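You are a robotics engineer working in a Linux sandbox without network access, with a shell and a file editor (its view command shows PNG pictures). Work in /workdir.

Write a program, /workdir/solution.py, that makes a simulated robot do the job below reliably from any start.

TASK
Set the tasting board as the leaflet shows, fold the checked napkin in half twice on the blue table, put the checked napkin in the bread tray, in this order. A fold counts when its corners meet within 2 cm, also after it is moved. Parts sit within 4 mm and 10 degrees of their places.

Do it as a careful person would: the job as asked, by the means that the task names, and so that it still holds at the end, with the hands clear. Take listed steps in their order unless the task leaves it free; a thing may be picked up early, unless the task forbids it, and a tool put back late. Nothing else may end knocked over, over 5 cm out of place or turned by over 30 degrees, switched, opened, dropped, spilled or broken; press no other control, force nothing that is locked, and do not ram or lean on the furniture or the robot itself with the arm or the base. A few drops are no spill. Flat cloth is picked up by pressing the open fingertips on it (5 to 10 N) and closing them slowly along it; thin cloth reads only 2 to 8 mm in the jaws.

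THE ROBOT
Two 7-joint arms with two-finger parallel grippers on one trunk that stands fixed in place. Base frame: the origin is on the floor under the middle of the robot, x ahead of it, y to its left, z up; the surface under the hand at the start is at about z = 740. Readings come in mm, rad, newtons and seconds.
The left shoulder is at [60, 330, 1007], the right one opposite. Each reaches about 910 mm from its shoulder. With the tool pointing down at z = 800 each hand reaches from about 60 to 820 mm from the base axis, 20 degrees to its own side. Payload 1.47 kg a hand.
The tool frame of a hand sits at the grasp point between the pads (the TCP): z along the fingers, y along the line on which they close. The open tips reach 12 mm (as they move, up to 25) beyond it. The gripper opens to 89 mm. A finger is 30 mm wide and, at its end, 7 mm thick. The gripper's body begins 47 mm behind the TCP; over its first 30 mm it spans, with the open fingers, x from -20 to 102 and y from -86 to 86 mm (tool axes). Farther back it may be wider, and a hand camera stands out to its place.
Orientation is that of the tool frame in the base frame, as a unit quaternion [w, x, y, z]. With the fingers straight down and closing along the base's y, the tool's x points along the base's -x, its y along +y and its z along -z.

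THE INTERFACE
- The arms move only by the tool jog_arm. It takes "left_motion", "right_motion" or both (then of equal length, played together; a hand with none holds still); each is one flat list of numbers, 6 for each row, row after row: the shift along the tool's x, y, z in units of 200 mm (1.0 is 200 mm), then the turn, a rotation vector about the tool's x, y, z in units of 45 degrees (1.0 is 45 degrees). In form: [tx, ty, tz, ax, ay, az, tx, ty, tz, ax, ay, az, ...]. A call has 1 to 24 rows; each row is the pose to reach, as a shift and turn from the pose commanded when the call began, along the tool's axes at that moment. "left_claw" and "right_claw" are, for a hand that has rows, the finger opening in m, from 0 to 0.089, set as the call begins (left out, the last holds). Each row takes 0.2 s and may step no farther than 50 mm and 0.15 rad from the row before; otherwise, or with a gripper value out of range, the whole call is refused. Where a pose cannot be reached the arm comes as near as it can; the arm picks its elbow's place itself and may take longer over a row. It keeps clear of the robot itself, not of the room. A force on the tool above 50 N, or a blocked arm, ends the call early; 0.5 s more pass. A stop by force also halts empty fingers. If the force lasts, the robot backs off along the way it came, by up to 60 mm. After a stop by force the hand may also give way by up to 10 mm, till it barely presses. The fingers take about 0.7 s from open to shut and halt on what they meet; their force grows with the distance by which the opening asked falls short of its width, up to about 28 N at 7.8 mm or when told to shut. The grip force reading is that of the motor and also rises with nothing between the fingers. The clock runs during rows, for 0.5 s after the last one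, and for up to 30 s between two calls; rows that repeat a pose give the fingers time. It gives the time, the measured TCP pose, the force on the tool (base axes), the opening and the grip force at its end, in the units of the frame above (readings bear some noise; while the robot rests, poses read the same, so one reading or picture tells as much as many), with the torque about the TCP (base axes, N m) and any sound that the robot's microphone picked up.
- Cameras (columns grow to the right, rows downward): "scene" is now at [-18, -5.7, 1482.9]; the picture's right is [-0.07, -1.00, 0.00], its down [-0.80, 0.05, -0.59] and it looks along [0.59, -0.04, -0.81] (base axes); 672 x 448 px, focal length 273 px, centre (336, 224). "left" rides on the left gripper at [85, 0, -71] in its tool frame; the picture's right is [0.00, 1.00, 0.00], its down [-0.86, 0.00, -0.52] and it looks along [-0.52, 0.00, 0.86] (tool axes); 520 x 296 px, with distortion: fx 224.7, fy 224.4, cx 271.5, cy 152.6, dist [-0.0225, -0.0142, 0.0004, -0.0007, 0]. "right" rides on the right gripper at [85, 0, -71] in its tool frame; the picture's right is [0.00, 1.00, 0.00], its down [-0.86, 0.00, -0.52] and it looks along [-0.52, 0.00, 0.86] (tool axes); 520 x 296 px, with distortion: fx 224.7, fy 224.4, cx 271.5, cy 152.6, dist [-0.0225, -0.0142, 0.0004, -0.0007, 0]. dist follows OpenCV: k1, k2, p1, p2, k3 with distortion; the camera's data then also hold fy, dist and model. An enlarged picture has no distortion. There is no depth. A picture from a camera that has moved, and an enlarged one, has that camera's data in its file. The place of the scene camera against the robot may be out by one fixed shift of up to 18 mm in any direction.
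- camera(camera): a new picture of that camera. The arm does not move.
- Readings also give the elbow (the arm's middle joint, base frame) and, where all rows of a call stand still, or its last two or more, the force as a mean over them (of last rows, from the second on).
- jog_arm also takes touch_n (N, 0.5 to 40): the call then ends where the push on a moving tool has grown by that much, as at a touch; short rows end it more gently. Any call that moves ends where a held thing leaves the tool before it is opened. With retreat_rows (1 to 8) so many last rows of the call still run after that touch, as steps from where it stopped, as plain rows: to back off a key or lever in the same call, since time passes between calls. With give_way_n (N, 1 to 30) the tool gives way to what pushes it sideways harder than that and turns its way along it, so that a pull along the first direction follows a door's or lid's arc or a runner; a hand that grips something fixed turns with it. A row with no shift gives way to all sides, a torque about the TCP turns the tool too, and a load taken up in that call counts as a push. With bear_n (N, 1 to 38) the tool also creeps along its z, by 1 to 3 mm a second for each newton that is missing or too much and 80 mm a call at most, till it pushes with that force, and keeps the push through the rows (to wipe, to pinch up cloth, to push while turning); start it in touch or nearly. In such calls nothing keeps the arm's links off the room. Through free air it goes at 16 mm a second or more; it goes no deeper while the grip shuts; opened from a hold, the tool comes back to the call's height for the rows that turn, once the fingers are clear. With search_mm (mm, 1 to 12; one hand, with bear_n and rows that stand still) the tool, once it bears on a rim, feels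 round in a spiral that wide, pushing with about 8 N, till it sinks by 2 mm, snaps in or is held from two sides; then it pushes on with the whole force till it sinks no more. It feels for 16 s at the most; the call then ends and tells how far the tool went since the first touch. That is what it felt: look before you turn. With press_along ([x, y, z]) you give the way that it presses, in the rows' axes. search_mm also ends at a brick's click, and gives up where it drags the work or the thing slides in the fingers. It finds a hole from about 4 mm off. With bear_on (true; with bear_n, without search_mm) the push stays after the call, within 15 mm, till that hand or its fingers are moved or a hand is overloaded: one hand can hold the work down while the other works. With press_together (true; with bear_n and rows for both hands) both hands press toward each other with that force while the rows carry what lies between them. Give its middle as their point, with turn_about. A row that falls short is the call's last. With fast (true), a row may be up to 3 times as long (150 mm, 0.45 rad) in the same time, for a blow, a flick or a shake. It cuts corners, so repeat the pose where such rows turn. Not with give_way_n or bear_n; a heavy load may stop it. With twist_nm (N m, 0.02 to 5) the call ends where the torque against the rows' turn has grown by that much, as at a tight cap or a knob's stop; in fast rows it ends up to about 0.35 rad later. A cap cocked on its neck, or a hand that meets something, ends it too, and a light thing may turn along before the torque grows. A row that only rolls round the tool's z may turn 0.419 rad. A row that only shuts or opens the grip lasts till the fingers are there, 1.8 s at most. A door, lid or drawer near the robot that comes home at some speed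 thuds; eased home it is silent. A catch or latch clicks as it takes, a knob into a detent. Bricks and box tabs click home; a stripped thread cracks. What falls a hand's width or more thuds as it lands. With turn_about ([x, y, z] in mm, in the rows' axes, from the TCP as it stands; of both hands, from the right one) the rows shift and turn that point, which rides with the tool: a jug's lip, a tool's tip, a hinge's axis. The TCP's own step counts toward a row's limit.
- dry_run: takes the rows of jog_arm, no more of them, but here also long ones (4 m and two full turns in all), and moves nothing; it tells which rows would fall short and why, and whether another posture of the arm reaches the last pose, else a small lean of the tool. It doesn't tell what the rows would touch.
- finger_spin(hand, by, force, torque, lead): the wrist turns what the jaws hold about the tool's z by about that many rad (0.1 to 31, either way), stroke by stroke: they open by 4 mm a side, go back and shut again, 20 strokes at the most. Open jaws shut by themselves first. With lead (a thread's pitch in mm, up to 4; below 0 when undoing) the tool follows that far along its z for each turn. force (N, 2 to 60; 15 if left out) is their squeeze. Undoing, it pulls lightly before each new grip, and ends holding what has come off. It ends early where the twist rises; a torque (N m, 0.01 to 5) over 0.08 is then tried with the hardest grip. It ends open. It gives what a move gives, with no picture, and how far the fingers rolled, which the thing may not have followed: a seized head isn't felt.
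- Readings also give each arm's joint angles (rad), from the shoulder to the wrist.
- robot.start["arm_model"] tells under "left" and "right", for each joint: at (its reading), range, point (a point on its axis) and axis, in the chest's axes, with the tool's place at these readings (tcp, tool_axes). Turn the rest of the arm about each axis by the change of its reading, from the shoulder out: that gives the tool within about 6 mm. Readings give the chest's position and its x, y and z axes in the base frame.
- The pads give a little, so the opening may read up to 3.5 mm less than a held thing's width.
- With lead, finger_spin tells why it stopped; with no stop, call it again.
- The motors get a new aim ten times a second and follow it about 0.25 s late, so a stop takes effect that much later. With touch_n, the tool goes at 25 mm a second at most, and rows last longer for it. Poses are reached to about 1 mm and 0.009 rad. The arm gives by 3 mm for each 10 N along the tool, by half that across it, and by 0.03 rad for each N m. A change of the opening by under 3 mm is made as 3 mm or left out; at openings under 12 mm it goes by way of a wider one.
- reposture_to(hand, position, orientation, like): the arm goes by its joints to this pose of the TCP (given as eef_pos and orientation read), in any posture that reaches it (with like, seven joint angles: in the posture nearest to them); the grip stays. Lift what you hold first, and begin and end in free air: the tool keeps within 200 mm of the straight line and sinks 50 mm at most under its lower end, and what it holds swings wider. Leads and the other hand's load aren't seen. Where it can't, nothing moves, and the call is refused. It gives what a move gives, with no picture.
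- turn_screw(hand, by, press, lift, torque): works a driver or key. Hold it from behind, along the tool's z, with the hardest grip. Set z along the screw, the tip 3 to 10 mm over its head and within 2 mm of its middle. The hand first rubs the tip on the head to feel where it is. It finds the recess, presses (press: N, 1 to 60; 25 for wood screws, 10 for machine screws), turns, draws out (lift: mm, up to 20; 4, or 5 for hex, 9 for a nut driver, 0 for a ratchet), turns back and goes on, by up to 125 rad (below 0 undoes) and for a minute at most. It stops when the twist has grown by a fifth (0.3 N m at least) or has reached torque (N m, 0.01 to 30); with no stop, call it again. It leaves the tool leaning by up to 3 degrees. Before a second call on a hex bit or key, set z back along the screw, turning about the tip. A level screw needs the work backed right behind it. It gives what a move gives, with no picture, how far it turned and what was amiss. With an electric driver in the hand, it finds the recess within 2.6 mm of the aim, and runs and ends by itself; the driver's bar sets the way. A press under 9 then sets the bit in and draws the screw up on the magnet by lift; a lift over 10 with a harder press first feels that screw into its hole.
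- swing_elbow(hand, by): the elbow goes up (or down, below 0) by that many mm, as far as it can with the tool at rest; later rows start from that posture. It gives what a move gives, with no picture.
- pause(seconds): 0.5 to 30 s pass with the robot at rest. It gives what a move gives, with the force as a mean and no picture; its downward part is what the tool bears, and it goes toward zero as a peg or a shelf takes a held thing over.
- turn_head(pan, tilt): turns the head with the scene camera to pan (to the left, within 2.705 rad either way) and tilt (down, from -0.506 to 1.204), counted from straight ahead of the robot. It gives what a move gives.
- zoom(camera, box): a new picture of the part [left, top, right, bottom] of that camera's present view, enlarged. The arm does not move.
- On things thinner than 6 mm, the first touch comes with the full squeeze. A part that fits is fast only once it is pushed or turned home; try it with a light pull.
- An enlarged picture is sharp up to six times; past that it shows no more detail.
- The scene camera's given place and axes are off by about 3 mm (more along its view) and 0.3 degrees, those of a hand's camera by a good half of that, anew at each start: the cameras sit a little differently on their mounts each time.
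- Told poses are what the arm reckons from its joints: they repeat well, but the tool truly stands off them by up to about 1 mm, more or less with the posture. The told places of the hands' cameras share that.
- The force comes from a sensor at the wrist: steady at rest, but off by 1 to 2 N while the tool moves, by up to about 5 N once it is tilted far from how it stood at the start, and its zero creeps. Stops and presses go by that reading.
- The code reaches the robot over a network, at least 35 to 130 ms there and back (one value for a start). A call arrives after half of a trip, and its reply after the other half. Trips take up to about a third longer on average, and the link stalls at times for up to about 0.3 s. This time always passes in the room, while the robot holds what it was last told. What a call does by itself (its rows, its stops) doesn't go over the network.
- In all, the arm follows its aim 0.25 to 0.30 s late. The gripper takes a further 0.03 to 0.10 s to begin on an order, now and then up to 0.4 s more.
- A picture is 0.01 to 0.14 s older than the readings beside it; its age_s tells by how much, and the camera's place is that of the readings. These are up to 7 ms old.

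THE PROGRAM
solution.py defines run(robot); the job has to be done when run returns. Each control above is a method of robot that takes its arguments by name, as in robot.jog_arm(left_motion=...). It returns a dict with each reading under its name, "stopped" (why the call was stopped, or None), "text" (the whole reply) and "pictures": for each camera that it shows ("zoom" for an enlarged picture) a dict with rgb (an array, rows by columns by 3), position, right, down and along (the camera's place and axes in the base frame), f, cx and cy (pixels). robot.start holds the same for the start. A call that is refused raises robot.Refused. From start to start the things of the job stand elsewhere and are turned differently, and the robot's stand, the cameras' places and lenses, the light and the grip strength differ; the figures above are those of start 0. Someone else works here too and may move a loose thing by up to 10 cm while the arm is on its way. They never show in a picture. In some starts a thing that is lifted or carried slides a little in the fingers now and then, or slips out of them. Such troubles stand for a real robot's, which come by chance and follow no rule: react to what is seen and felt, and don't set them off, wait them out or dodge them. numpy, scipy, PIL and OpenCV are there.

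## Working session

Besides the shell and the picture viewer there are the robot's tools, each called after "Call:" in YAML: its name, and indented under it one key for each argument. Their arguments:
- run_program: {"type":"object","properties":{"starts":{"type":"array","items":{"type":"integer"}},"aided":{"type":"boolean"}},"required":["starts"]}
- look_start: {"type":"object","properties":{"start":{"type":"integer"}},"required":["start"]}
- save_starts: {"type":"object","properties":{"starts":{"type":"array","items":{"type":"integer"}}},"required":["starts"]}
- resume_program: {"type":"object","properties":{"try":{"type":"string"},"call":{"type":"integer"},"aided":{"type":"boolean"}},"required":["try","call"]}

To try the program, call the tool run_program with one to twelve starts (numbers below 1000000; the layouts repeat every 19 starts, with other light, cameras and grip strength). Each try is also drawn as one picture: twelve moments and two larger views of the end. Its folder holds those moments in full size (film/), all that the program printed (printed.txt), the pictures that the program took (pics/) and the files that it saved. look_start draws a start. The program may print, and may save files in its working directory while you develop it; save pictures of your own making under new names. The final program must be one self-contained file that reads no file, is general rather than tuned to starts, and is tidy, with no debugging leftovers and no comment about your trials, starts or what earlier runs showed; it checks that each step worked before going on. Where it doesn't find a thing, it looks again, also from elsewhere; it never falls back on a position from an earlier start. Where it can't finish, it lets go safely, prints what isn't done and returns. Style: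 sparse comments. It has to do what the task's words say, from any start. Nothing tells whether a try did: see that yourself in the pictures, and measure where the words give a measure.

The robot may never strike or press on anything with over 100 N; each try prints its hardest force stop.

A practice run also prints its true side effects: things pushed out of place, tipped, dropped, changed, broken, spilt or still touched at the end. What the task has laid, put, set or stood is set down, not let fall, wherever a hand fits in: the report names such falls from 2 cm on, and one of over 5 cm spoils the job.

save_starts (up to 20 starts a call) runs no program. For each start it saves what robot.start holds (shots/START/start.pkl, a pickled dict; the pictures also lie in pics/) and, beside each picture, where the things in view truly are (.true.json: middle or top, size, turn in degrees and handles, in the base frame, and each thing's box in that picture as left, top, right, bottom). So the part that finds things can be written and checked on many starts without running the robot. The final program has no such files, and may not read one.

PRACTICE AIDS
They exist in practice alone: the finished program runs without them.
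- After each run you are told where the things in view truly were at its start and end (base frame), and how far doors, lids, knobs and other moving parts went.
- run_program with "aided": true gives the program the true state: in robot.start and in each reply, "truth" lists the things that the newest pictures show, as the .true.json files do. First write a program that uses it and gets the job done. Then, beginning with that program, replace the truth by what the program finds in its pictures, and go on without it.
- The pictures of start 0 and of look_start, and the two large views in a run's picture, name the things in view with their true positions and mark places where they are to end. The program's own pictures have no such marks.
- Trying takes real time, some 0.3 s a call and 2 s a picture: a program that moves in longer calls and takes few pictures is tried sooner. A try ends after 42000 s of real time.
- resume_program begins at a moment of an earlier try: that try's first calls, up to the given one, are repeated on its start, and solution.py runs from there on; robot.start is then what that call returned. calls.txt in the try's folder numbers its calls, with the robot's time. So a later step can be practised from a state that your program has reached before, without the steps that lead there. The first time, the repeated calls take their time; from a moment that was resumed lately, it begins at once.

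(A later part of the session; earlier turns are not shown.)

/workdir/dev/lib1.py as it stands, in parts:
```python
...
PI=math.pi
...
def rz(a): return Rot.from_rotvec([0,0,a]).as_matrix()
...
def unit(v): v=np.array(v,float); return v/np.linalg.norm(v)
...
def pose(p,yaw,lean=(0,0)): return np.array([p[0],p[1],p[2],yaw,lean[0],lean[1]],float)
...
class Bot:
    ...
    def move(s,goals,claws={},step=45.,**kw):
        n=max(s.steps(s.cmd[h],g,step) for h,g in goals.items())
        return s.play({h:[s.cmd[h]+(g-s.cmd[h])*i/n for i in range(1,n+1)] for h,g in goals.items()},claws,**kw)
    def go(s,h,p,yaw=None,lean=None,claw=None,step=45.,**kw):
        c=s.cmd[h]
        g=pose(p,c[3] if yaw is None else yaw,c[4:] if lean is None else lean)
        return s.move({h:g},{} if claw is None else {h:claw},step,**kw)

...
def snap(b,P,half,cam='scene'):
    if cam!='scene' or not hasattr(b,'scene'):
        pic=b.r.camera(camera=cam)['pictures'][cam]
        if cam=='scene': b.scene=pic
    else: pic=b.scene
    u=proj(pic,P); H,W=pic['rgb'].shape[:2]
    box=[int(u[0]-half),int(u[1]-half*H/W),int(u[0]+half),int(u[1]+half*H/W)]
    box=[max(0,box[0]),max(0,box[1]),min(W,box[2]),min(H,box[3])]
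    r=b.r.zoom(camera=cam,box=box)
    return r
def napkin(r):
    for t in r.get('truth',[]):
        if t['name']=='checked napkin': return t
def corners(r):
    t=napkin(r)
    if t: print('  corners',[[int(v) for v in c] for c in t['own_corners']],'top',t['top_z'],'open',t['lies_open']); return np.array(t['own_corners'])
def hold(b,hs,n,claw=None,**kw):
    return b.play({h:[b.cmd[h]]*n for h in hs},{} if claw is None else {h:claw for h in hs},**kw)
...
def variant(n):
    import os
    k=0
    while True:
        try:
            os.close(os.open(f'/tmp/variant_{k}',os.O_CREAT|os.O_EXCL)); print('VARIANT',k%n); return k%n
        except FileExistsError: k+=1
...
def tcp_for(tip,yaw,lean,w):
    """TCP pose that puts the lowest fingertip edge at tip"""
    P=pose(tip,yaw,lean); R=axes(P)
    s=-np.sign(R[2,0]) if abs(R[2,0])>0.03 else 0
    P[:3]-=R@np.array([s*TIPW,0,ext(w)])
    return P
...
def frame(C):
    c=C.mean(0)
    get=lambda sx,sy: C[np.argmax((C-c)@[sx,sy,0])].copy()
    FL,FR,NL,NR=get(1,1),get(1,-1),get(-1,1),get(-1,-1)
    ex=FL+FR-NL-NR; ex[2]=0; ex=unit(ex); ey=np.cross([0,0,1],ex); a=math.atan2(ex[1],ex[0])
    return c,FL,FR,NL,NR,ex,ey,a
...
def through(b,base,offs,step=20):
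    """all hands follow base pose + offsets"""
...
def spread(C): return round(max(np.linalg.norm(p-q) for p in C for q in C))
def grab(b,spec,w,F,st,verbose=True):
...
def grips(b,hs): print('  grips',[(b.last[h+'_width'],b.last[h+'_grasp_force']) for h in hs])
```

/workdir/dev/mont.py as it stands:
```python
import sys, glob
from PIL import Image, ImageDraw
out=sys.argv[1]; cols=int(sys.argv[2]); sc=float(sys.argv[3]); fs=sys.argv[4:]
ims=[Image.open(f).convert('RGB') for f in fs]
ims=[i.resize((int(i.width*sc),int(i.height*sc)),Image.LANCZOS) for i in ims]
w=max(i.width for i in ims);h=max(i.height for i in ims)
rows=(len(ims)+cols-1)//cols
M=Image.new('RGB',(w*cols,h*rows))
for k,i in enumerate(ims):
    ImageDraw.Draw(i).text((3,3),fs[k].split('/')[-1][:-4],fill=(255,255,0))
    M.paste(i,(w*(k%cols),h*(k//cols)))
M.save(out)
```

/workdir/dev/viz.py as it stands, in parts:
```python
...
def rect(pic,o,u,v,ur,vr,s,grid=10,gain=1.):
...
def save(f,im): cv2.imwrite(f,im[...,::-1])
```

View /workdir/pics/m.png

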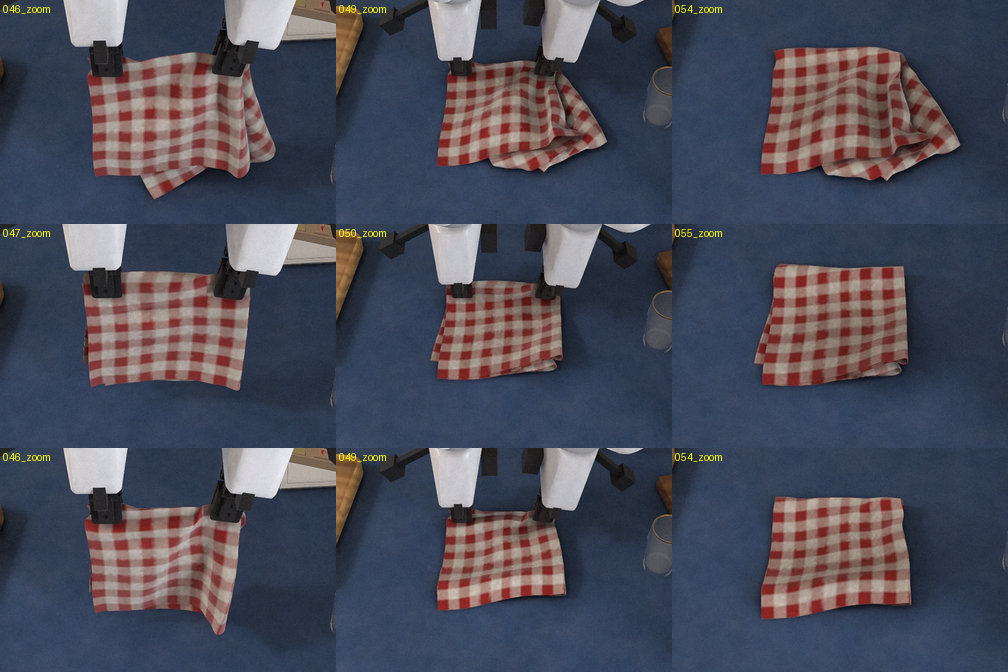

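```bash
cd /workdir; python3 - <<'E'
for f in ('solution.py','dev/lib1.py'):
    s=open(f).read()
    s=s.replace("    box=[int(u[0]-half)","    u=np.clip(u,[half,half*H/W],[W-half,H-half*H/W])\n    box=[int(u[0]-half)")
    open(f,'w').write(s)
E
```

```text
(no output)
```

Call:
run_program:
  starts: [0]
  aided: true

```text
start 0: the program ran to its end; ended at 10 s after 18 calls; force stops 0; side effects: none; picture: runs/016_start0/film.png
truly, at the start (base frame, mm): beer tasting board middle [652.0, -414.0, 751.0], turned -76.0 degrees; tasting glass middle [509.0, -237.0, 784.0], turned 14.0 degrees; wheat beer card middle [370.0, -408.0, 770.0], turned -90.0 degrees; tasting glass middle [485.0, -345.0, 784.0], turned -122.0 degrees; pale beer card middle [370.0, -275.0, 770.0], turned -90.0 degrees; tasting glass middle [328.0, -417.0, 784.0], turned -3.0 degrees; amber beer card middle [370.0, -474.0, 770.0], turned -90.0 degrees; tasting glass middle [508.0, -478.0, 784.0], turned 24.0 degrees; hoppy beer card middle [370.0, -342.0, 770.0], turned -90.0 degrees; checked napkin middle [516.0, 5.0, 740.0], its own corners [[325.0, 186.0, 741.0], [338.0, -176.0, 741.0], [698.0, -170.0, 741.0], [685.0, 193.0, 741.0]], 100% lying open; blue table top [645.0, -30.0, 740.0], turned -90.0 degrees; bread tray top [602.0, 366.0, 745.0], turned -98.0 degrees; leaflet middle [867.0, -378.0, 873.0], turned -86.0 degrees
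truly, at the end (base frame, mm): beer tasting board middle [652.0, -414.0, 751.0], turned -76.0 degrees; tasting glass middle [509.0, -237.0, 784.0], turned 14.0 degrees; wheat beer card middle [370.0, -408.0, 770.0], turned -90.0 degrees; tasting glass middle [485.0, -345.0, 784.0], turned -122.0 degrees; pale beer card middle [370.0, -275.0, 770.0], turned -90.0 degrees; tasting glass middle [328.0, -417.0, 784.0], turned -3.0 degrees; amber beer card middle [370.0, -474.0, 770.0], turned -90.0 degrees; tasting glass middle [508.0, -478.0, 784.0], turned 24.0 degrees; hoppy beer card middle [370.0, -342.0, 770.0], turned -90.0 degrees; checked napkin middle [516.0, 5.0, 740.0], its own corners [[325.0, 186.0, 741.0], [338.0, -176.0, 741.0], [698.0, -170.0, 741.0], [685.0, 193.0, 741.0]], 100% lying open; blue table top [645.0, -30.0, 740.0], turned -90.0 degrees; bread tray top [602.0, 366.0, 745.0], turned -98.0 degrees; bread tray middle [602.0, 366.0, 755.0], turned -98.0 degrees
```

```bash
cd /workdir; python3 - <<'E'
import sys; sys.path.insert(0,'dev')
from viz import *
import pickle,glob
S,C=pickle.load(open(sorted(glob.glob('runs/*/**/S2.pkl',recursive=True))[-1],'rb'))
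c=C.mean(0); ey=(C[0]-C[1]); ey/=np.linalg.norm(ey); ex=np.cross(ey,[0,0,1])
q=[]
for pic,(u,v) in zip(S[1:],[((-200,0),(0,200)),((0,200),(0,200)),((-200,0),(-200,0)),((0,200),(-200,0))]):
    q.append(rect(pic,c,-ey,-ex,u,v,2.2,grid=20,gain=1.5))
save('pics/m.png',np.vstack([np.hstack(q[2:]),np.hstack(q[:2])]))
E
```

```text
(no output)
```

View /workdir/pics/m.png

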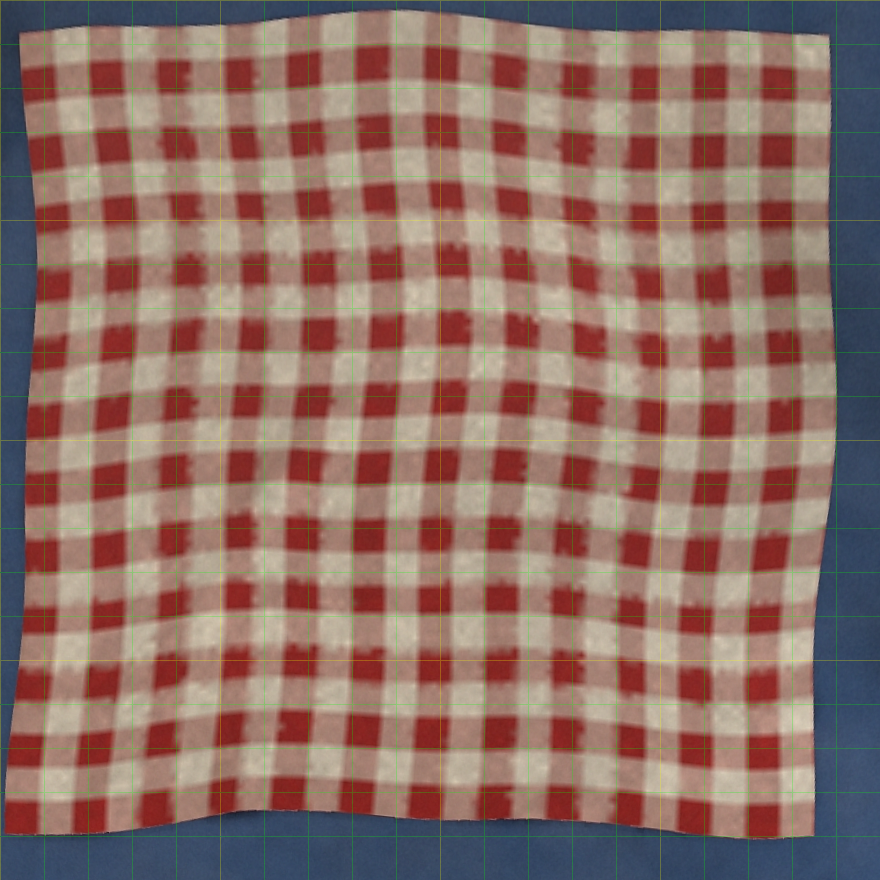

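```bash
cd /workdir; cat >> dev/lib1.py <<'E'
EZ=np.array([0,0,1.])
def laypath(d,L,end,drag,zend):
    """offsets from base: hang length L, finish at `end` along d"""
    s0=end-drag-L
    pts=[(s0-25,L+25),(s0,L-2),(s0+L*0.3,L*0.72),(s0+L*0.6,L*0.42),(s0+L*0.85,L*0.2),(s0+L+0.3*drag,zend+4),(end,zend)]
    return [d*s+EZ*z for s,z in pts]
def thing(r,name):
    for t in r.get('truth',[]):
        if t['name']==name: return t
def rel(C,d):
    n=np.cross(EZ,d); m=C.mean(0)
    print('   along',((C-m)@d).round().astype(int),'across',((C-m)@n).round().astype(int),'z',(C[:,2]-741).astype(int),'spread',spread(C))
def truec(b,c,half=90): return np.array(napkin(snap(b,c,half))['own_corners'])
E
cat dev/lib1.py > solution.py; cat >> solution.py <<'E'
def run(robot):
    b=Bot(robot); v=variant(2); ez=EZ
    tray=thing(robot.start,'bread tray')
    C=np.array(napkin(robot.start)['own_corners'])
    c,FL,FR,NL,NR,ex,ey,a=frame(C)
    w2,F2,sg=[(76,9,-1),(66,12,-1)][v]
    b.move({'left':pose([560,200,950],PI),'right':pose([360,-200,950],PI)})
    F,N=(FL+FR)/2-ex*14,(NL+NR)/2+ex*26
    base=grab(b,{'left':(F,PI+a,ex[:2]*0.3),'right':(N,PI+a,(0,0))},40,7,40)
    through(b,base,[ez*195]+laypath(-ey,170,85,60,10))
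    hold(b,list(base),3,claw=30)
    through(b,base,[ez*120-ey*85])
    b.move({'left':pose([450,330,950],1.5*PI),'right':pose([450,-330,950],PI/2)})
    C2=corners(snap(b,c,100))
    o=np.argsort(C2@ex); n=C2[o[:2]].mean(0); f=C2[o[2:]].mean(0); ex=unit((f-n)*[1,1,0]); ey=np.cross(ez,ex); a=math.atan2(ex[1],ex[0])
    m=(n+f)/2; m[2]=741
    base=grab(b,{'left':(m-ey*25,1.5*PI+a,-ey[:2]*0.0),'right':(m-ey*160,PI/2+a,ey[:2]*0.2)},w2,F2,8)
    through(b,base,[ez*180]); rel(truec(b,c+ez*120,60),ex); grips(b,base)
    d=ex*sg
    through(b,base,laypath(d,150,70,60,12)); rel(truec(b,c,70),d)
    hold(b,list(base),3,claw=36)
    through(b,base,[ez*120+d*70])
    b.move({'left':pose([450,330,950],1.5*PI),'right':pose([450,-330,950],PI/2)})
    C3=truec(b,c,60); rel(C3,d)
    s=C3.mean(0)+d*178-ey*90; h='left'
    w=66; din=56
    base=grab(b,{h:(s-d*(din-w/2),1.5*PI+a,(0,0))},w,F2,8)
    rel(truec(b,c,60),d)
    through(b,base,[ez*220]); rel(truec(b,c+ez*120,60),d); grips(b,base)
    T=np.array(tray['top']); ty=math.radians((tray['yaw']+45)%90-45); d=rz(ty)[:,0]*sg
    base={h:tcp_for(T+ez*1,1.5*PI+ty,(0,0),0)}
    through(b,base,laypath(d,150,75,40,14)); rel(truec(b,T,60),d)
    hold(b,[h],3,claw=30)
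    through(b,base,[ez*120+d*75])
    b.go(h,[450,100,1000])
    rel(truec(b,T,60),d)
E
rm -f /tmp/variant_*
```

```text
(no output)
```

Call:
run_program:
  starts: [0,19]
  aided: true

```text
start 0: the program ran to its end; ended at 106 s after 62 calls; force stops 0; side effects: none; picture: runs/017_start0/film.png
truly, at the start (base frame, mm): beer tasting board middle [652.0, -414.0, 751.0], turned -76.0 degrees; tasting glass middle [509.0, -237.0, 784.0], turned 14.0 degrees; wheat beer card middle [370.0, -408.0, 770.0], turned -90.0 degrees; tasting glass middle [485.0, -345.0, 784.0], turned -122.0 degrees; pale beer card middle [370.0, -275.0, 770.0], turned -90.0 degrees; tasting glass middle [328.0, -417.0, 784.0], turned -3.0 degrees; amber beer card middle [370.0, -474.0, 770.0], turned -90.0 degrees; tasting glass middle [508.0, -478.0, 784.0], turned 24.0 degrees; hoppy beer card middle [370.0, -342.0, 770.0], turned -90.0 degrees; checked napkin middle [516.0, 5.0, 740.0], its own corners [[325.0, 186.0, 741.0], [338.0, -176.0, 741.0], [698.0, -170.0, 741.0], [685.0, 193.0, 741.0]], 100% lying open; blue table top [645.0, -30.0, 740.0], turned -90.0 degrees; bread tray top [602.0, 366.0, 745.0], turned -98.0 degrees; leaflet middle [867.0, -378.0, 873.0], turned -86.0 degrees
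truly, at the end (base frame, mm): beer tasting board middle [652.0, -414.0, 751.0], turned -76.0 degrees; tasting glass middle [509.0, -237.0, 784.0], turned 14.0 degrees; wheat beer card middle [370.0, -408.0, 770.0], turned -90.0 degrees; tasting glass middle [485.0, -345.0, 784.0], turned -122.0 degrees; pale beer card middle [370.0, -275.0, 770.0], turned -90.0 degrees; tasting glass middle [328.0, -417.0, 784.0], turned -3.0 degrees; amber beer card middle [370.0, -474.0, 770.0], turned -90.0 degrees; tasting glass middle [508.0, -478.0, 784.0], turned 24.0 degrees; hoppy beer card middle [370.0, -342.0, 770.0], turned -90.0 degrees; checked napkin middle [577.0, 373.0, 750.0], its own corners [[665.0, 456.0, 746.0], [677.0, 426.0, 746.0], [684.0, 440.0, 750.0], [668.0, 447.0, 750.0]], 27% lying open; blue table top [645.0, -30.0, 740.0], turned -90.0 degrees; bread tray top [602.0, 366.0, 745.0], turned -98.0 degrees; bread tray middle [602.0, 366.0, 755.0], turned -98.0 degrees; leaflet middle [867.0, -378.0, 873.0], turned -86.0 degrees
VARIANT 1
grab [(2.0, 9.0), (2.0, 28.1)] [[7], [8]]
  corners [[330, 83, 742], [338, 79, 741], [698, 85, 741], [690, 90, 742]] top 753.0 open 0.53
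grab [(10.0, 27.1), (10.8, 26.3)] [[14, 12, 14, 14, 11, 13, 11], [13, 13, 15, 13, 13, 14, 12]]
SHORT left [518.  57. 777.] [514.3  58.6 768.9] [0.415, 0.49, 0.129, 2.005, -0.112, 0.648, 2.204]
SHORT right [520. -71. 779.] [515.9 -72.3 770.9] [-0.284, 0.597, 0.757, 2.1, -0.429, 0.55, 2.285]
   along [-13  -6   4  14] across [ 4 -9  4  1] z [18 11 18 37] spread 34
  grips [(3.5, 9.1), (10.8, 25.9)]
   along [ 8 -7 -8  7] across [-7 11 -5  0] z [0 0 0 3] spread 23
   along [ 8 -7 -8  6] across [-7 11 -5  0] z [0 0 0 3] spread 23
grab [(8.8, 28.2)] [[13, 13, 12, 12, 13, 13, 13]]
SHORT left [447. -15. 778.] [444.9 -11.  769.5] [0.539, 0.457, 0.188, 2.065, -0.141, 0.632, 2.417]
   along [ 8 -7 -7  5] across [-7 11 -4  0] z [0 0 0 3] spread 24
   along [ -4  19  -3 -13] across [-13   0   2  10] z [79 68 66 80] spread 36
  grips [(7.2, 24.9)]
   along [ 10  -7 -10   7] across [-12  15   1  -4] z [5 5 9 9] spread 33
   along [ 10  -6 -11   6] across [-12  16   1  -4] z [5 5 9 9] spread 32

start 19: the program ran to its end; ended at 116 s after 63 calls; force stops 0; side effects: none; picture: runs/017_start19/film.png
truly, at the start (base frame, mm): beer tasting board middle [652.0, -414.0, 751.0], turned -76.0 degrees; tasting glass middle [509.0, -237.0, 784.0], turned 14.0 degrees; wheat beer card middle [370.0, -408.0, 770.0], turned -90.0 degrees; tasting glass middle [485.0, -345.0, 784.0], turned -122.0 degrees; pale beer card middle [370.0, -275.0, 770.0], turned -90.0 degrees; tasting glass middle [328.0, -417.0, 784.0], turned -3.0 degrees; amber beer card middle [370.0, -474.0, 770.0], turned -90.0 degrees; tasting glass middle [508.0, -478.0, 784.0], turned 24.0 degrees; hoppy beer card middle [370.0, -342.0, 770.0], turned -90.0 degrees; checked napkin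 middle [516.0, 5.0, 740.0], its own corners [[325.0, 186.0, 741.0], [338.0, -176.0, 741.0], [698.0, -170.0, 741.0], [685.0, 193.0, 741.0]], 100% lying open; blue table top [645.0, -30.0, 740.0], turned -90.0 degrees; bread tray top [602.0, 366.0, 745.0], turned -98.0 degrees; leaflet middle [867.0, -378.0, 873.0], turned -86.0 degrees
truly, at the end (base frame, mm): beer tasting board middle [652.0, -414.0, 751.0], turned -76.0 degrees; tasting glass middle [509.0, -237.0, 784.0], turned 14.0 degrees; wheat beer card middle [370.0, -408.0, 770.0], turned -90.0 degrees; tasting glass middle [485.0, -345.0, 784.0], turned -122.0 degrees; pale beer card middle [370.0, -275.0, 770.0], turned -90.0 degrees; tasting glass middle [328.0, -417.0, 784.0], turned -3.0 degrees; amber beer card middle [370.0, -474.0, 770.0], turned -90.0 degrees; tasting glass middle [508.0, -478.0, 784.0], turned 24.0 degrees; hoppy beer card middle [370.0, -342.0, 770.0], turned -90.0 degrees; checked napkin middle [575.0, 374.0, 749.0], its own corners [[666.0, 449.0, 746.0], [675.0, 431.0, 746.0], [681.0, 443.0, 746.0], [662.0, 461.0, 746.0]], 27% lying open; blue table top [645.0, -30.0, 740.0], turned -90.0 degrees; bread tray top [602.0, 366.0, 745.0], turned -98.0 degrees; bread tray middle [602.0, 366.0, 755.0], turned -98.0 degrees; leaflet middle [867.0, -378.0, 873.0], turned -86.0 degrees
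VARIANT 0
grab [(2.7, 3.1), (2.4, 5.1)] [[8], [7]]
  corners [[331, 86, 742], [339, 82, 741], [700, 83, 741], [691, 89, 742]] top 753.0 open 0.53
grab [(3.2, 11.9), (4.1, 26.8)] [[10, 11, 12, 10, 10, 10, 10, 9], [11, 10, 11, 11, 11, 11, 10, 10]]
   along [-4 -3  2  5] across [ 5 -9 -5  8] z [35 28 33 46] spread 26
  grips [(3.2, 26.6), (4.1, 27.3)]
   along [10 -7 -8  4] across [ -4  13   3 -13] z [0 0 0 1] spread 28
   along [10 -6 -7  3] across [ -4  13   3 -12] z [0 0 0 1] spread 27
grab [(10.5, 24.4)] [[11, 10, 9, 9, 10, 10, 10]]
   along [11 -6 -8  4] across [ -4  13   2 -12] z [0 0 0 1] spread 27
   along [ 16  16  -6 -25] across [-2  4  7 -9] z [ 80  76  74 103] spread 51
  grips [(10.0, 23.2)]
   along [  5  -6 -11  11] across [ -2  14   2 -14] z [5 5 5 6] spread 33
   along [  5  -6 -10  11] across [ -2  14   2 -14] z [5 5 5 5] spread 33
```

```bash
cd /workdir; python3 dev/mont.py pics/m.png 4 0.5 $(for R in $(ls -d runs/* | tail -2); do ls $R/pics/*zoom.png | sed -n '2p;4p;6p;8p'; done)
```

```text
(no output)
```

View /workdir/pics/m.png

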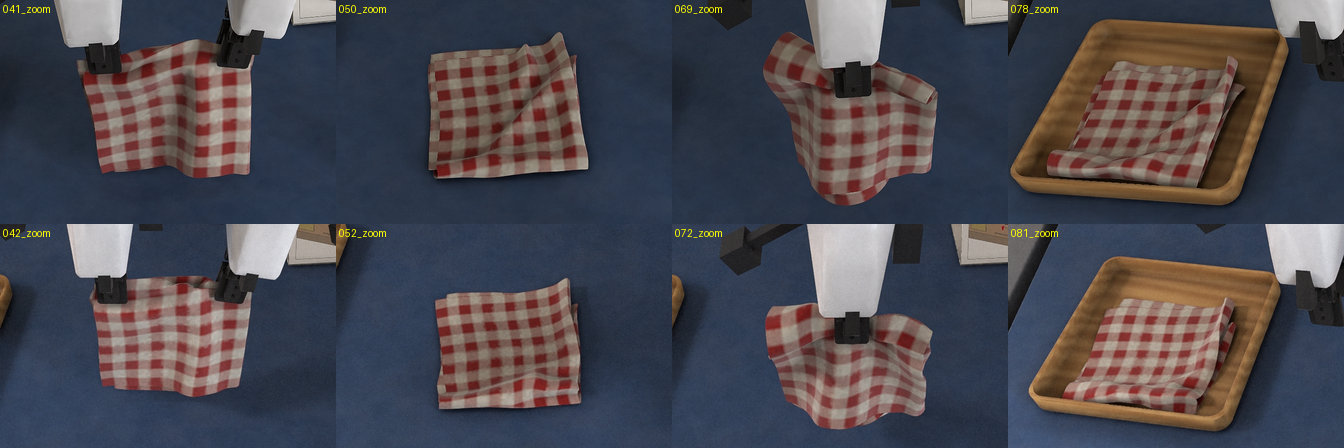

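```bash
cd /workdir && ls && ls runs | tail -30 && cat dev/lib1.py
```

```text
dev
pics
runs
shots
solution.py
start0
002_start0
003_start0
004_start0
005_start0
006_start0
007_start0
008_start0
008_start19
008_start38
008_start57
009_start0
009_start19
009_start38
009_start57
010_start0
010_start19
011_start19
012_start19
013_start19
014_start19
015_start0
016_start0
017_start0
017_start19
import math
import numpy as np
import cv2
from scipy.spatial.transform import Rotation as Rot
PI=math.pi
def quat_R(q): return Rot.from_quat([q[1], q[2], q[3], q[0]]).as_matrix()
def rz(a): return Rot.from_rotvec([0,0,a]).as_matrix()
DOWN = np.array([[-1.,0,0],[0,1,0],[0,0,-1]])
def unit(v): v=np.array(v,float); return v/np.linalg.norm(v)
# pose = x,y,z,yaw,lean_x,lean_y ; lean = direction in which the fingertips swing, rad
def pose(p,yaw,lean=(0,0)): return np.array([p[0],p[1],p[2],yaw,lean[0],lean[1]],float)
def axes(P): return Rot.from_rotvec([P[5],-P[4],0]).as_matrix()@rz(P[3])@DOWN
def to_pose(p,R,near):
    z=R[:,2]; t=math.acos(np.clip(-z[2],-1,1)); n=math.hypot(z[0],z[1])
    l=z[:2]*(t/n) if n>1e-9 else np.zeros(2)
    Y=Rot.from_rotvec([l[1],-l[0],0]).as_matrix().T@R@DOWN
    y=math.atan2(Y[1,0],Y[0,0])
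    return pose(p,near+(y-near+PI)%(2*PI)-PI,l)
class Bot:
    def __init__(s, robot):
        s.r = robot; s.last = robot.start; s.cmd = {}
        for h in ('left','right'):
            q7=s.last[h+'_joint angles'][6]
            s.cmd[h]=to_pose(s.pos(h),s.rot(h),PI+(q7 if h=='left' else -q7))
    def pos(s,h): return np.array(s.last[h+'_eef_pos'],float)
    def rot(s,h): return quat_R(s.last[h+'_orientation'])
    def force(s,h): return np.array(s.last[h+'_wrist_force'],float)
    def sync(s,h): s.cmd[h] = to_pose(s.pos(h), s.rot(h), s.cmd[h][3])
    def play(s, paths, claws={}, **kw):
        n = max(len(p) for p in paths.values())
        paths = {h: list(p)+[p[-1]]*(n-len(p)) for h,p in paths.items()}
        for k in range(0,n,24):
            a = dict(kw)
            for h,p in paths.items():
                p0,R0 = s.cmd[h][:3],axes(s.cmd[h]); rows=[]
                for P in p[k:k+24]:
                    rows += list(R0.T@(P[:3]-p0)/200)+list(Rot.from_matrix(R0.T@axes(P)).as_rotvec()/(PI/4))
                a[h+'_motion']=[float(v) for v in rows]
                if h in claws: a[h+'_claw']=claws[h]/1000
            s.last = s.r.jog_arm(**a)
            for h,p in paths.items():
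                s.cmd[h]=p[k:k+24][-1].copy()
                e=np.linalg.norm(s.pos(h)-s.cmd[h][:3])
                if s.last['stopped'] or 'bear_n' in kw: s.sync(h)
                elif e>6:
                    (e>9 and print('SHORT',h,s.cmd[h][:3].round(),s.pos(h),s.last[h+'_joint angles'])); s.sync(h)
            if s.last['stopped']: break
        return s.last
    def steps(s,a,b,step=45.,turn=0.14):
        return max(1,int(math.ceil(max(np.linalg.norm(b[:3]-a[:3])/step,(abs(b[3]-a[3])+np.linalg.norm(b[4:]-a[4:]))/turn))))
    def move(s,goals,claws={},step=45.,**kw):
        n=max(s.steps(s.cmd[h],g,step) for h,g in goals.items())
        return s.play({h:[s.cmd[h]+(g-s.cmd[h])*i/n for i in range(1,n+1)] for h,g in goals.items()},claws,**kw)
    def go(s,h,p,yaw=None,lean=None,claw=None,step=45.,**kw):
        c=s.cmd[h]
        g=pose(p,c[3] if yaw is None else yaw,c[4:] if lean is None else lean)
        return s.move({h:g},{} if claw is None else {h:claw},step,**kw)

def proj(pic,P):
    d=np.array(P,float)-np.array(pic['position'])
    z=d@np.array(pic['along'])
    return np.array([pic['cx']+pic['f']*(d@np.array(pic['right']))/z, pic['cy']+pic.get('fy',pic['f'])*(d@np.array(pic['down']))/z])
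def snap(b,P,half,cam='scene'):
    if cam!='scene' or not hasattr(b,'scene'):
        pic=b.r.camera(camera=cam)['pictures'][cam]
        if cam=='scene': b.scene=pic
    else: pic=b.scene
    u=proj(pic,P); H,W=pic['rgb'].shape[:2]
    u=np.clip(u,[half,half*H/W],[W-half,H-half*H/W])
    box=[int(u[0]-half),int(u[1]-half*H/W),int(u[0]+half),int(u[1]+half*H/W)]
    box=[max(0,box[0]),max(0,box[1]),min(W,box[2]),min(H,box[3])]
    r=b.r.zoom(camera=cam,box=box)
    return r
def napkin(r):
    for t in r.get('truth',[]):
        if t['name']=='checked napkin': return t
def corners(r):
    t=napkin(r)
    if t: print('  corners',[[int(v) for v in c] for c in t['own_corners']],'top',t['top_z'],'open',t['lies_open']); return np.array(t['own_corners'])
def hold(b,hs,n,claw=None,**kw):
    return b.play({h:[b.cmd[h]]*n for h in hs},{} if claw is None else {h:claw for h in hs},**kw)
def brief(b,h,tag=''):
    L=b.last
    print(tag,h[0],'t',L['clock'],'p',L[h+'_eef_pos'],'F',L[h+'_wrist_force'],'w',L[h+'_width'],L[h+'_grasp_force'],L['stopped'] or '')
def variant(n):
    import os
    k=0
    while True:
        try:
            os.close(os.open(f'/tmp/variant_{k}',os.O_CREAT|os.O_EXCL)); print('VARIANT',k%n); return k%n
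        except FileExistsError: k+=1
def ext(w): return float(np.interp(w,[0,10,20,30,40,50,60,70,89],[24.6,25.2,25.3,25,24.3,23.2,21.4,19,12.5]))
def tcp_for(tip,yaw,lean,w):
    """TCP pose that puts the lowest fingertip edge at tip"""
    P=pose(tip,yaw,lean); R=axes(P)
    s=-np.sign(R[2,0]) if abs(R[2,0])>0.03 else 0
    P[:3]-=R@np.array([s*TIPW,0,ext(w)])
    return P
TIPW=8.
def press(b,h,F,zmin):
    c=b.cmd[h].copy(); c[2]=zmin
    b.move({h:c},touch_n=2.5)
def settle(b,hs,F,claw=None):
    g={}
    for h in hs:
        c=b.cmd[h].copy(); c[2]-=np.clip((F-(b.force(h)[2]-b.f0[h][2]))*0.25,-2,2); g[h]=[c,c]
    b.play(g,{} if claw is None else {h:claw for h in hs})
def pinch(b,spec,w,F=7,ws=None):
    """spec: hand->(tip,yaw,lean)"""
    G={h:tcp_for(np.array([t[0],t[1],741.]),y,l,w) for h,(t,y,l) in spec.items()}
    up=np.array([0,0,1,0,0,0.])
    b.move({h:g+up*90 for h,g in G.items()},{h:w for h in G})
    b.move({h:g+up*14 for h,g in G.items()})
    hold(b,list(G),1)
    b.f0={h:b.force(h) for h in G}
    for h in G: press(b,h,F,G[h][2]-12); 
    for i in range(2): settle(b,list(G),F)
    pass
    for ww in (ws or list(np.arange(w-10,5,-10))+[0]):
        settle(b,list(G),F,ww)
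    hold(b,list(G),2)
    for h in G: brief(b,h,'shut')
def frame(C):
    c=C.mean(0)
    get=lambda sx,sy: C[np.argmax((C-c)@[sx,sy,0])].copy()
    FL,FR,NL,NR=get(1,1),get(1,-1),get(-1,1),get(-1,-1)
    ex=FL+FR-NL-NR; ex[2]=0; ex=unit(ex); ey=np.cross([0,0,1],ex); a=math.atan2(ex[1],ex[0])
    return c,FL,FR,NL,NR,ex,ey,a
UP=np.array([0,0,1,0,0,0.])
def pinch2(b,spec,w,F,ws):
    G={h:tcp_for(np.array([t[0],t[1],741.]),y,l,w) for h,(t,y,l) in spec.items()}
    b.move({h:g+UP*90 for h,g in G.items()},{h:w for h in G})
    b.move({h:g+UP*20 for h,g in G.items()})
    for h in G: press(b,h,F,G[h][2]-12)
    hold(b,list(G),4,bear_n=F)
    t=b.last['clock']; log=[]
    for ww in ws:
        hold(b,list(G),2,claw=ww,bear_n=F); log.append([b.last[h+'_width'] for h in G])
    hold(b,list(G),2)
    print('pinch',round(b.last['clock']-t,1),log,[b.last[h+'_grasp_force'] for h in G],[b.last[h+'_wrist_force'][2] for h in G])
    return G
def through(b,base,offs,step=20):
    """all hands follow base pose + offsets"""
    paths={h:[] for h in base}; cur={h:b.cmd[h] for h in base}
    for o in offs:
        g={h:base[h]+(o[h] if isinstance(o,dict) else np.r_[o,[0]*(6-len(o))]) for h in base}
        n=max(b.steps(cur[h],g[h],step) for h in g)
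        for h in g: paths[h]+=[cur[h]+(g[h]-cur[h])*i/n for i in range(1,n+1)]
        cur=g
    b.play(paths)
def spread(C): return round(max(np.linalg.norm(p-q) for p in C for q in C))
def grab(b,spec,w,F,st,verbose=True):
    G={h:tcp_for(np.array([t[0],t[1],741.]),y,l,w) for h,(t,y,l) in spec.items()}
    b.move({h:g+UP*90 for h,g in G.items()},{h:w for h in G})
    b.move({h:g+UP*24 for h,g in G.items()})
    for h in G: press(b,h,F,G[h][2]-12)
    hold(b,list(G),5,bear_n=F)
    log=[]
    for ww in list(range(w-st,13,-st))+[0]:
        hold(b,list(G),1,claw=ww,bear_n=F)
        log.append([round(b.last[h+'_wrist_force'][2]) for h in G])
    hold(b,list(G),2)
    print('grab',[(b.last[h+'_width'],b.last[h+'_grasp_force']) for h in G],np.array(log).T.tolist())
    base={h:b.cmd[h].copy() for h in G}
    b.move({h:base[h]+UP*10 for h in G})
    for h in G: b.sync(h)
    return base
def grips(b,hs): print('  grips',[(b.last[h+'_width'],b.last[h+'_grasp_force']) for h in hs])
EZ=np.array([0,0,1.])
def laypath(d,L,end,drag,zend):
    """offsets from base: hang length L, finish at `end` along d"""
    s0=end-drag-L
    pts=[(s0-25,L+25),(s0,L-2),(s0+L*0.3,L*0.72),(s0+L*0.6,L*0.42),(s0+L*0.85,L*0.2),(s0+L+0.3*drag,zend+4),(end,zend)]
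    return [d*s+EZ*z for s,z in pts]
def thing(r,name):
    for t in r.get('truth',[]):
        if t['name']==name: return t
def rel(C,d):
    n=np.cross(EZ,d); m=C.mean(0)
    print('   along',((C-m)@d).round().astype(int),'across',((C-m)@n).round().astype(int),'z',(C[:,2]-741).astype(int),'spread',spread(C))
def truec(b,c,half=90): return np.array(napkin(snap(b,c,half))['own_corners'])
```

```bash
cd /workdir && diff dev/lib1.py solution.py; cat dev/viz.py dev/mont.py; ls dev
```

```text
181a182,217
> def run(robot):
>     b=Bot(robot); v=variant(2); ez=EZ
>     tray=thing(robot.start,'bread tray')
>     C=np.array(napkin(robot.start)['own_corners'])
>     c,FL,FR,NL,NR,ex,ey,a=frame(C)
>     w2,F2,sg=[(76,9,-1),(66,12,-1)][v]
>     b.move({'left':pose([560,200,950],PI),'right':pose([360,-200,950],PI)})
>     F,N=(FL+FR)/2-ex*14,(NL+NR)/2+ex*26
>     base=grab(b,{'left':(F,PI+a,ex[:2]*0.3),'right':(N,PI+a,(0,0))},40,7,40)
>     through(b,base,[ez*195]+laypath(-ey,170,85,60,10))
>     hold(b,list(base),3,claw=30)
>     through(b,base,[ez*120-ey*85])
>     b.move({'left':pose([450,330,950],1.5*PI),'right':pose([450,-330,950],PI/2)})
>     C2=corners(snap(b,c,100))
>     o=np.argsort(C2@ex); n=C2[o[:2]].mean(0); f=C2[o[2:]].mean(0); ex=unit((f-n)*[1,1,0]); ey=np.cross(ez,ex); a=math.atan2(ex[1],ex[0])
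>     m=(n+f)/2; m[2]=741
>     base=grab(b,{'left':(m-ey*25,1.5*PI+a,-ey[:2]*0.0),'right':(m-ey*160,PI/2+a,ey[:2]*0.2)},w2,F2,8)
>     through(b,base,[ez*180]); rel(truec(b,c+ez*120,60),ex); grips(b,base)
>     d=ex*sg
>     through(b,base,laypath(d,150,70,60,12)); rel(truec(b,c,70),d)
>     hold(b,list(base),3,claw=36)
>     through(b,base,[ez*120+d*70])
>     b.move({'left':pose([450,330,950],1.5*PI),'right':pose([450,-330,950],PI/2)})
>     C3=truec(b,c,60); rel(C3,d)
>     s=C3.mean(0)+d*178-ey*90; h='left'
>     w=66; din=56
>     base=grab(b,{h:(s-d*(din-w/2),1.5*PI+a,(0,0))},w,F2,8)
>     rel(truec(b,c,60),d)
>     through(b,base,[ez*220]); rel(truec(b,c+ez*120,60),d); grips(b,base)
>     T=np.array(tray['top']); ty=math.radians((tray['yaw']+45)%90-45); d=rz(ty)[:,0]*sg
>     base={h:tcp_for(T+ez*1,1.5*PI+ty,(0,0),0)}
>     through(b,base,laypath(d,150,75,40,14)); rel(truec(b,T,60),d)
>     hold(b,[h],3,claw=30)
>     through(b,base,[ez*120+d*75])
>     b.go(h,[450,100,1000])
>     rel(truec(b,T,60),d)
import numpy as np, cv2
def proj(pic,P):
    d=np.array(P,float)-np.array(pic['position'])
    z=d@np.array(pic['along'])
    x=(d@np.array(pic['right']))/z; y=(d@np.array(pic['down']))/z
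    if pic.get('dist') is not None:
        k1,k2,p1,p2,k3=pic['dist']; r2=x*x+y*y; f=1+k1*r2+k2*r2*r2+k3*r2**3
        x,y=x*f+2*p1*x*y+p2*(r2+2*x*x), y*f+p1*(r2+2*y*y)+2*p2*x*y
    return np.stack([pic['cx']+pic['f']*x, pic['cy']+pic.get('fy',pic['f'])*y],-1)
def rect(pic,o,u,v,ur,vr,s,grid=10,gain=1.):
    a=np.arange(ur[0],ur[1],1/s); b=np.arange(vr[0],vr[1],1/s)
    P=np.array(o,float)+a[None,:,None]*np.array(u)+b[:,None,None]*np.array(v)
    m=proj(pic,P).astype(np.float32)-0.5
    im=cv2.remap(np.ascontiguousarray(pic['rgb']),m[...,0],m[...,1],cv2.INTER_LINEAR)
    im=np.clip(im.astype(float)*gain,0,255).astype(np.uint8)
    if grid:
        ov=im.copy()
        for g in range(int(np.ceil(ur[0]/grid))*grid,int(ur[1])+1,grid):
            x=int(round((g-ur[0])*s)); cv2.line(ov,(x,0),(x,im.shape[0]),(0,255,0) if g%(5*grid) else (255,255,0),1)
        for g in range(int(np.ceil(vr[0]/grid))*grid,int(vr[1])+1,grid):
            y=int(round((g-vr[0])*s)); cv2.line(ov,(0,y),(im.shape[1],y),(0,255,0) if g%(5*grid) else (255,255,0),1)
        im=cv2.addWeighted(im,0.75,ov,0.25,0)
    return im
def save(f,im): cv2.imwrite(f,im[...,::-1])
import sys, glob
from PIL import Image, ImageDraw
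out=sys.argv[1]; cols=int(sys.argv[2]); sc=float(sys.argv[3]); fs=sys.argv[4:]
ims=[Image.open(f).convert('RGB') for f in fs]
ims=[i.resize((int(i.width*sc),int(i.height*sc)),Image.LANCZOS) for i in ims]
w=max(i.width for i in ims);h=max(i.height for i in ims)
rows=(len(ims)+cols-1)//cols
M=Image.new('RGB',(w*cols,h*rows))
for k,i in enumerate(ims):
    ImageDraw.Draw(i).text((3,3),fs[k].split('/')[-1][:-4],fill=(255,255,0))
    M.paste(i,(w*(k%cols),h*(k//cols)))
M.save(out)
dev_sum.py
lib0.py
lib1.py
mont.py
viz.py
```

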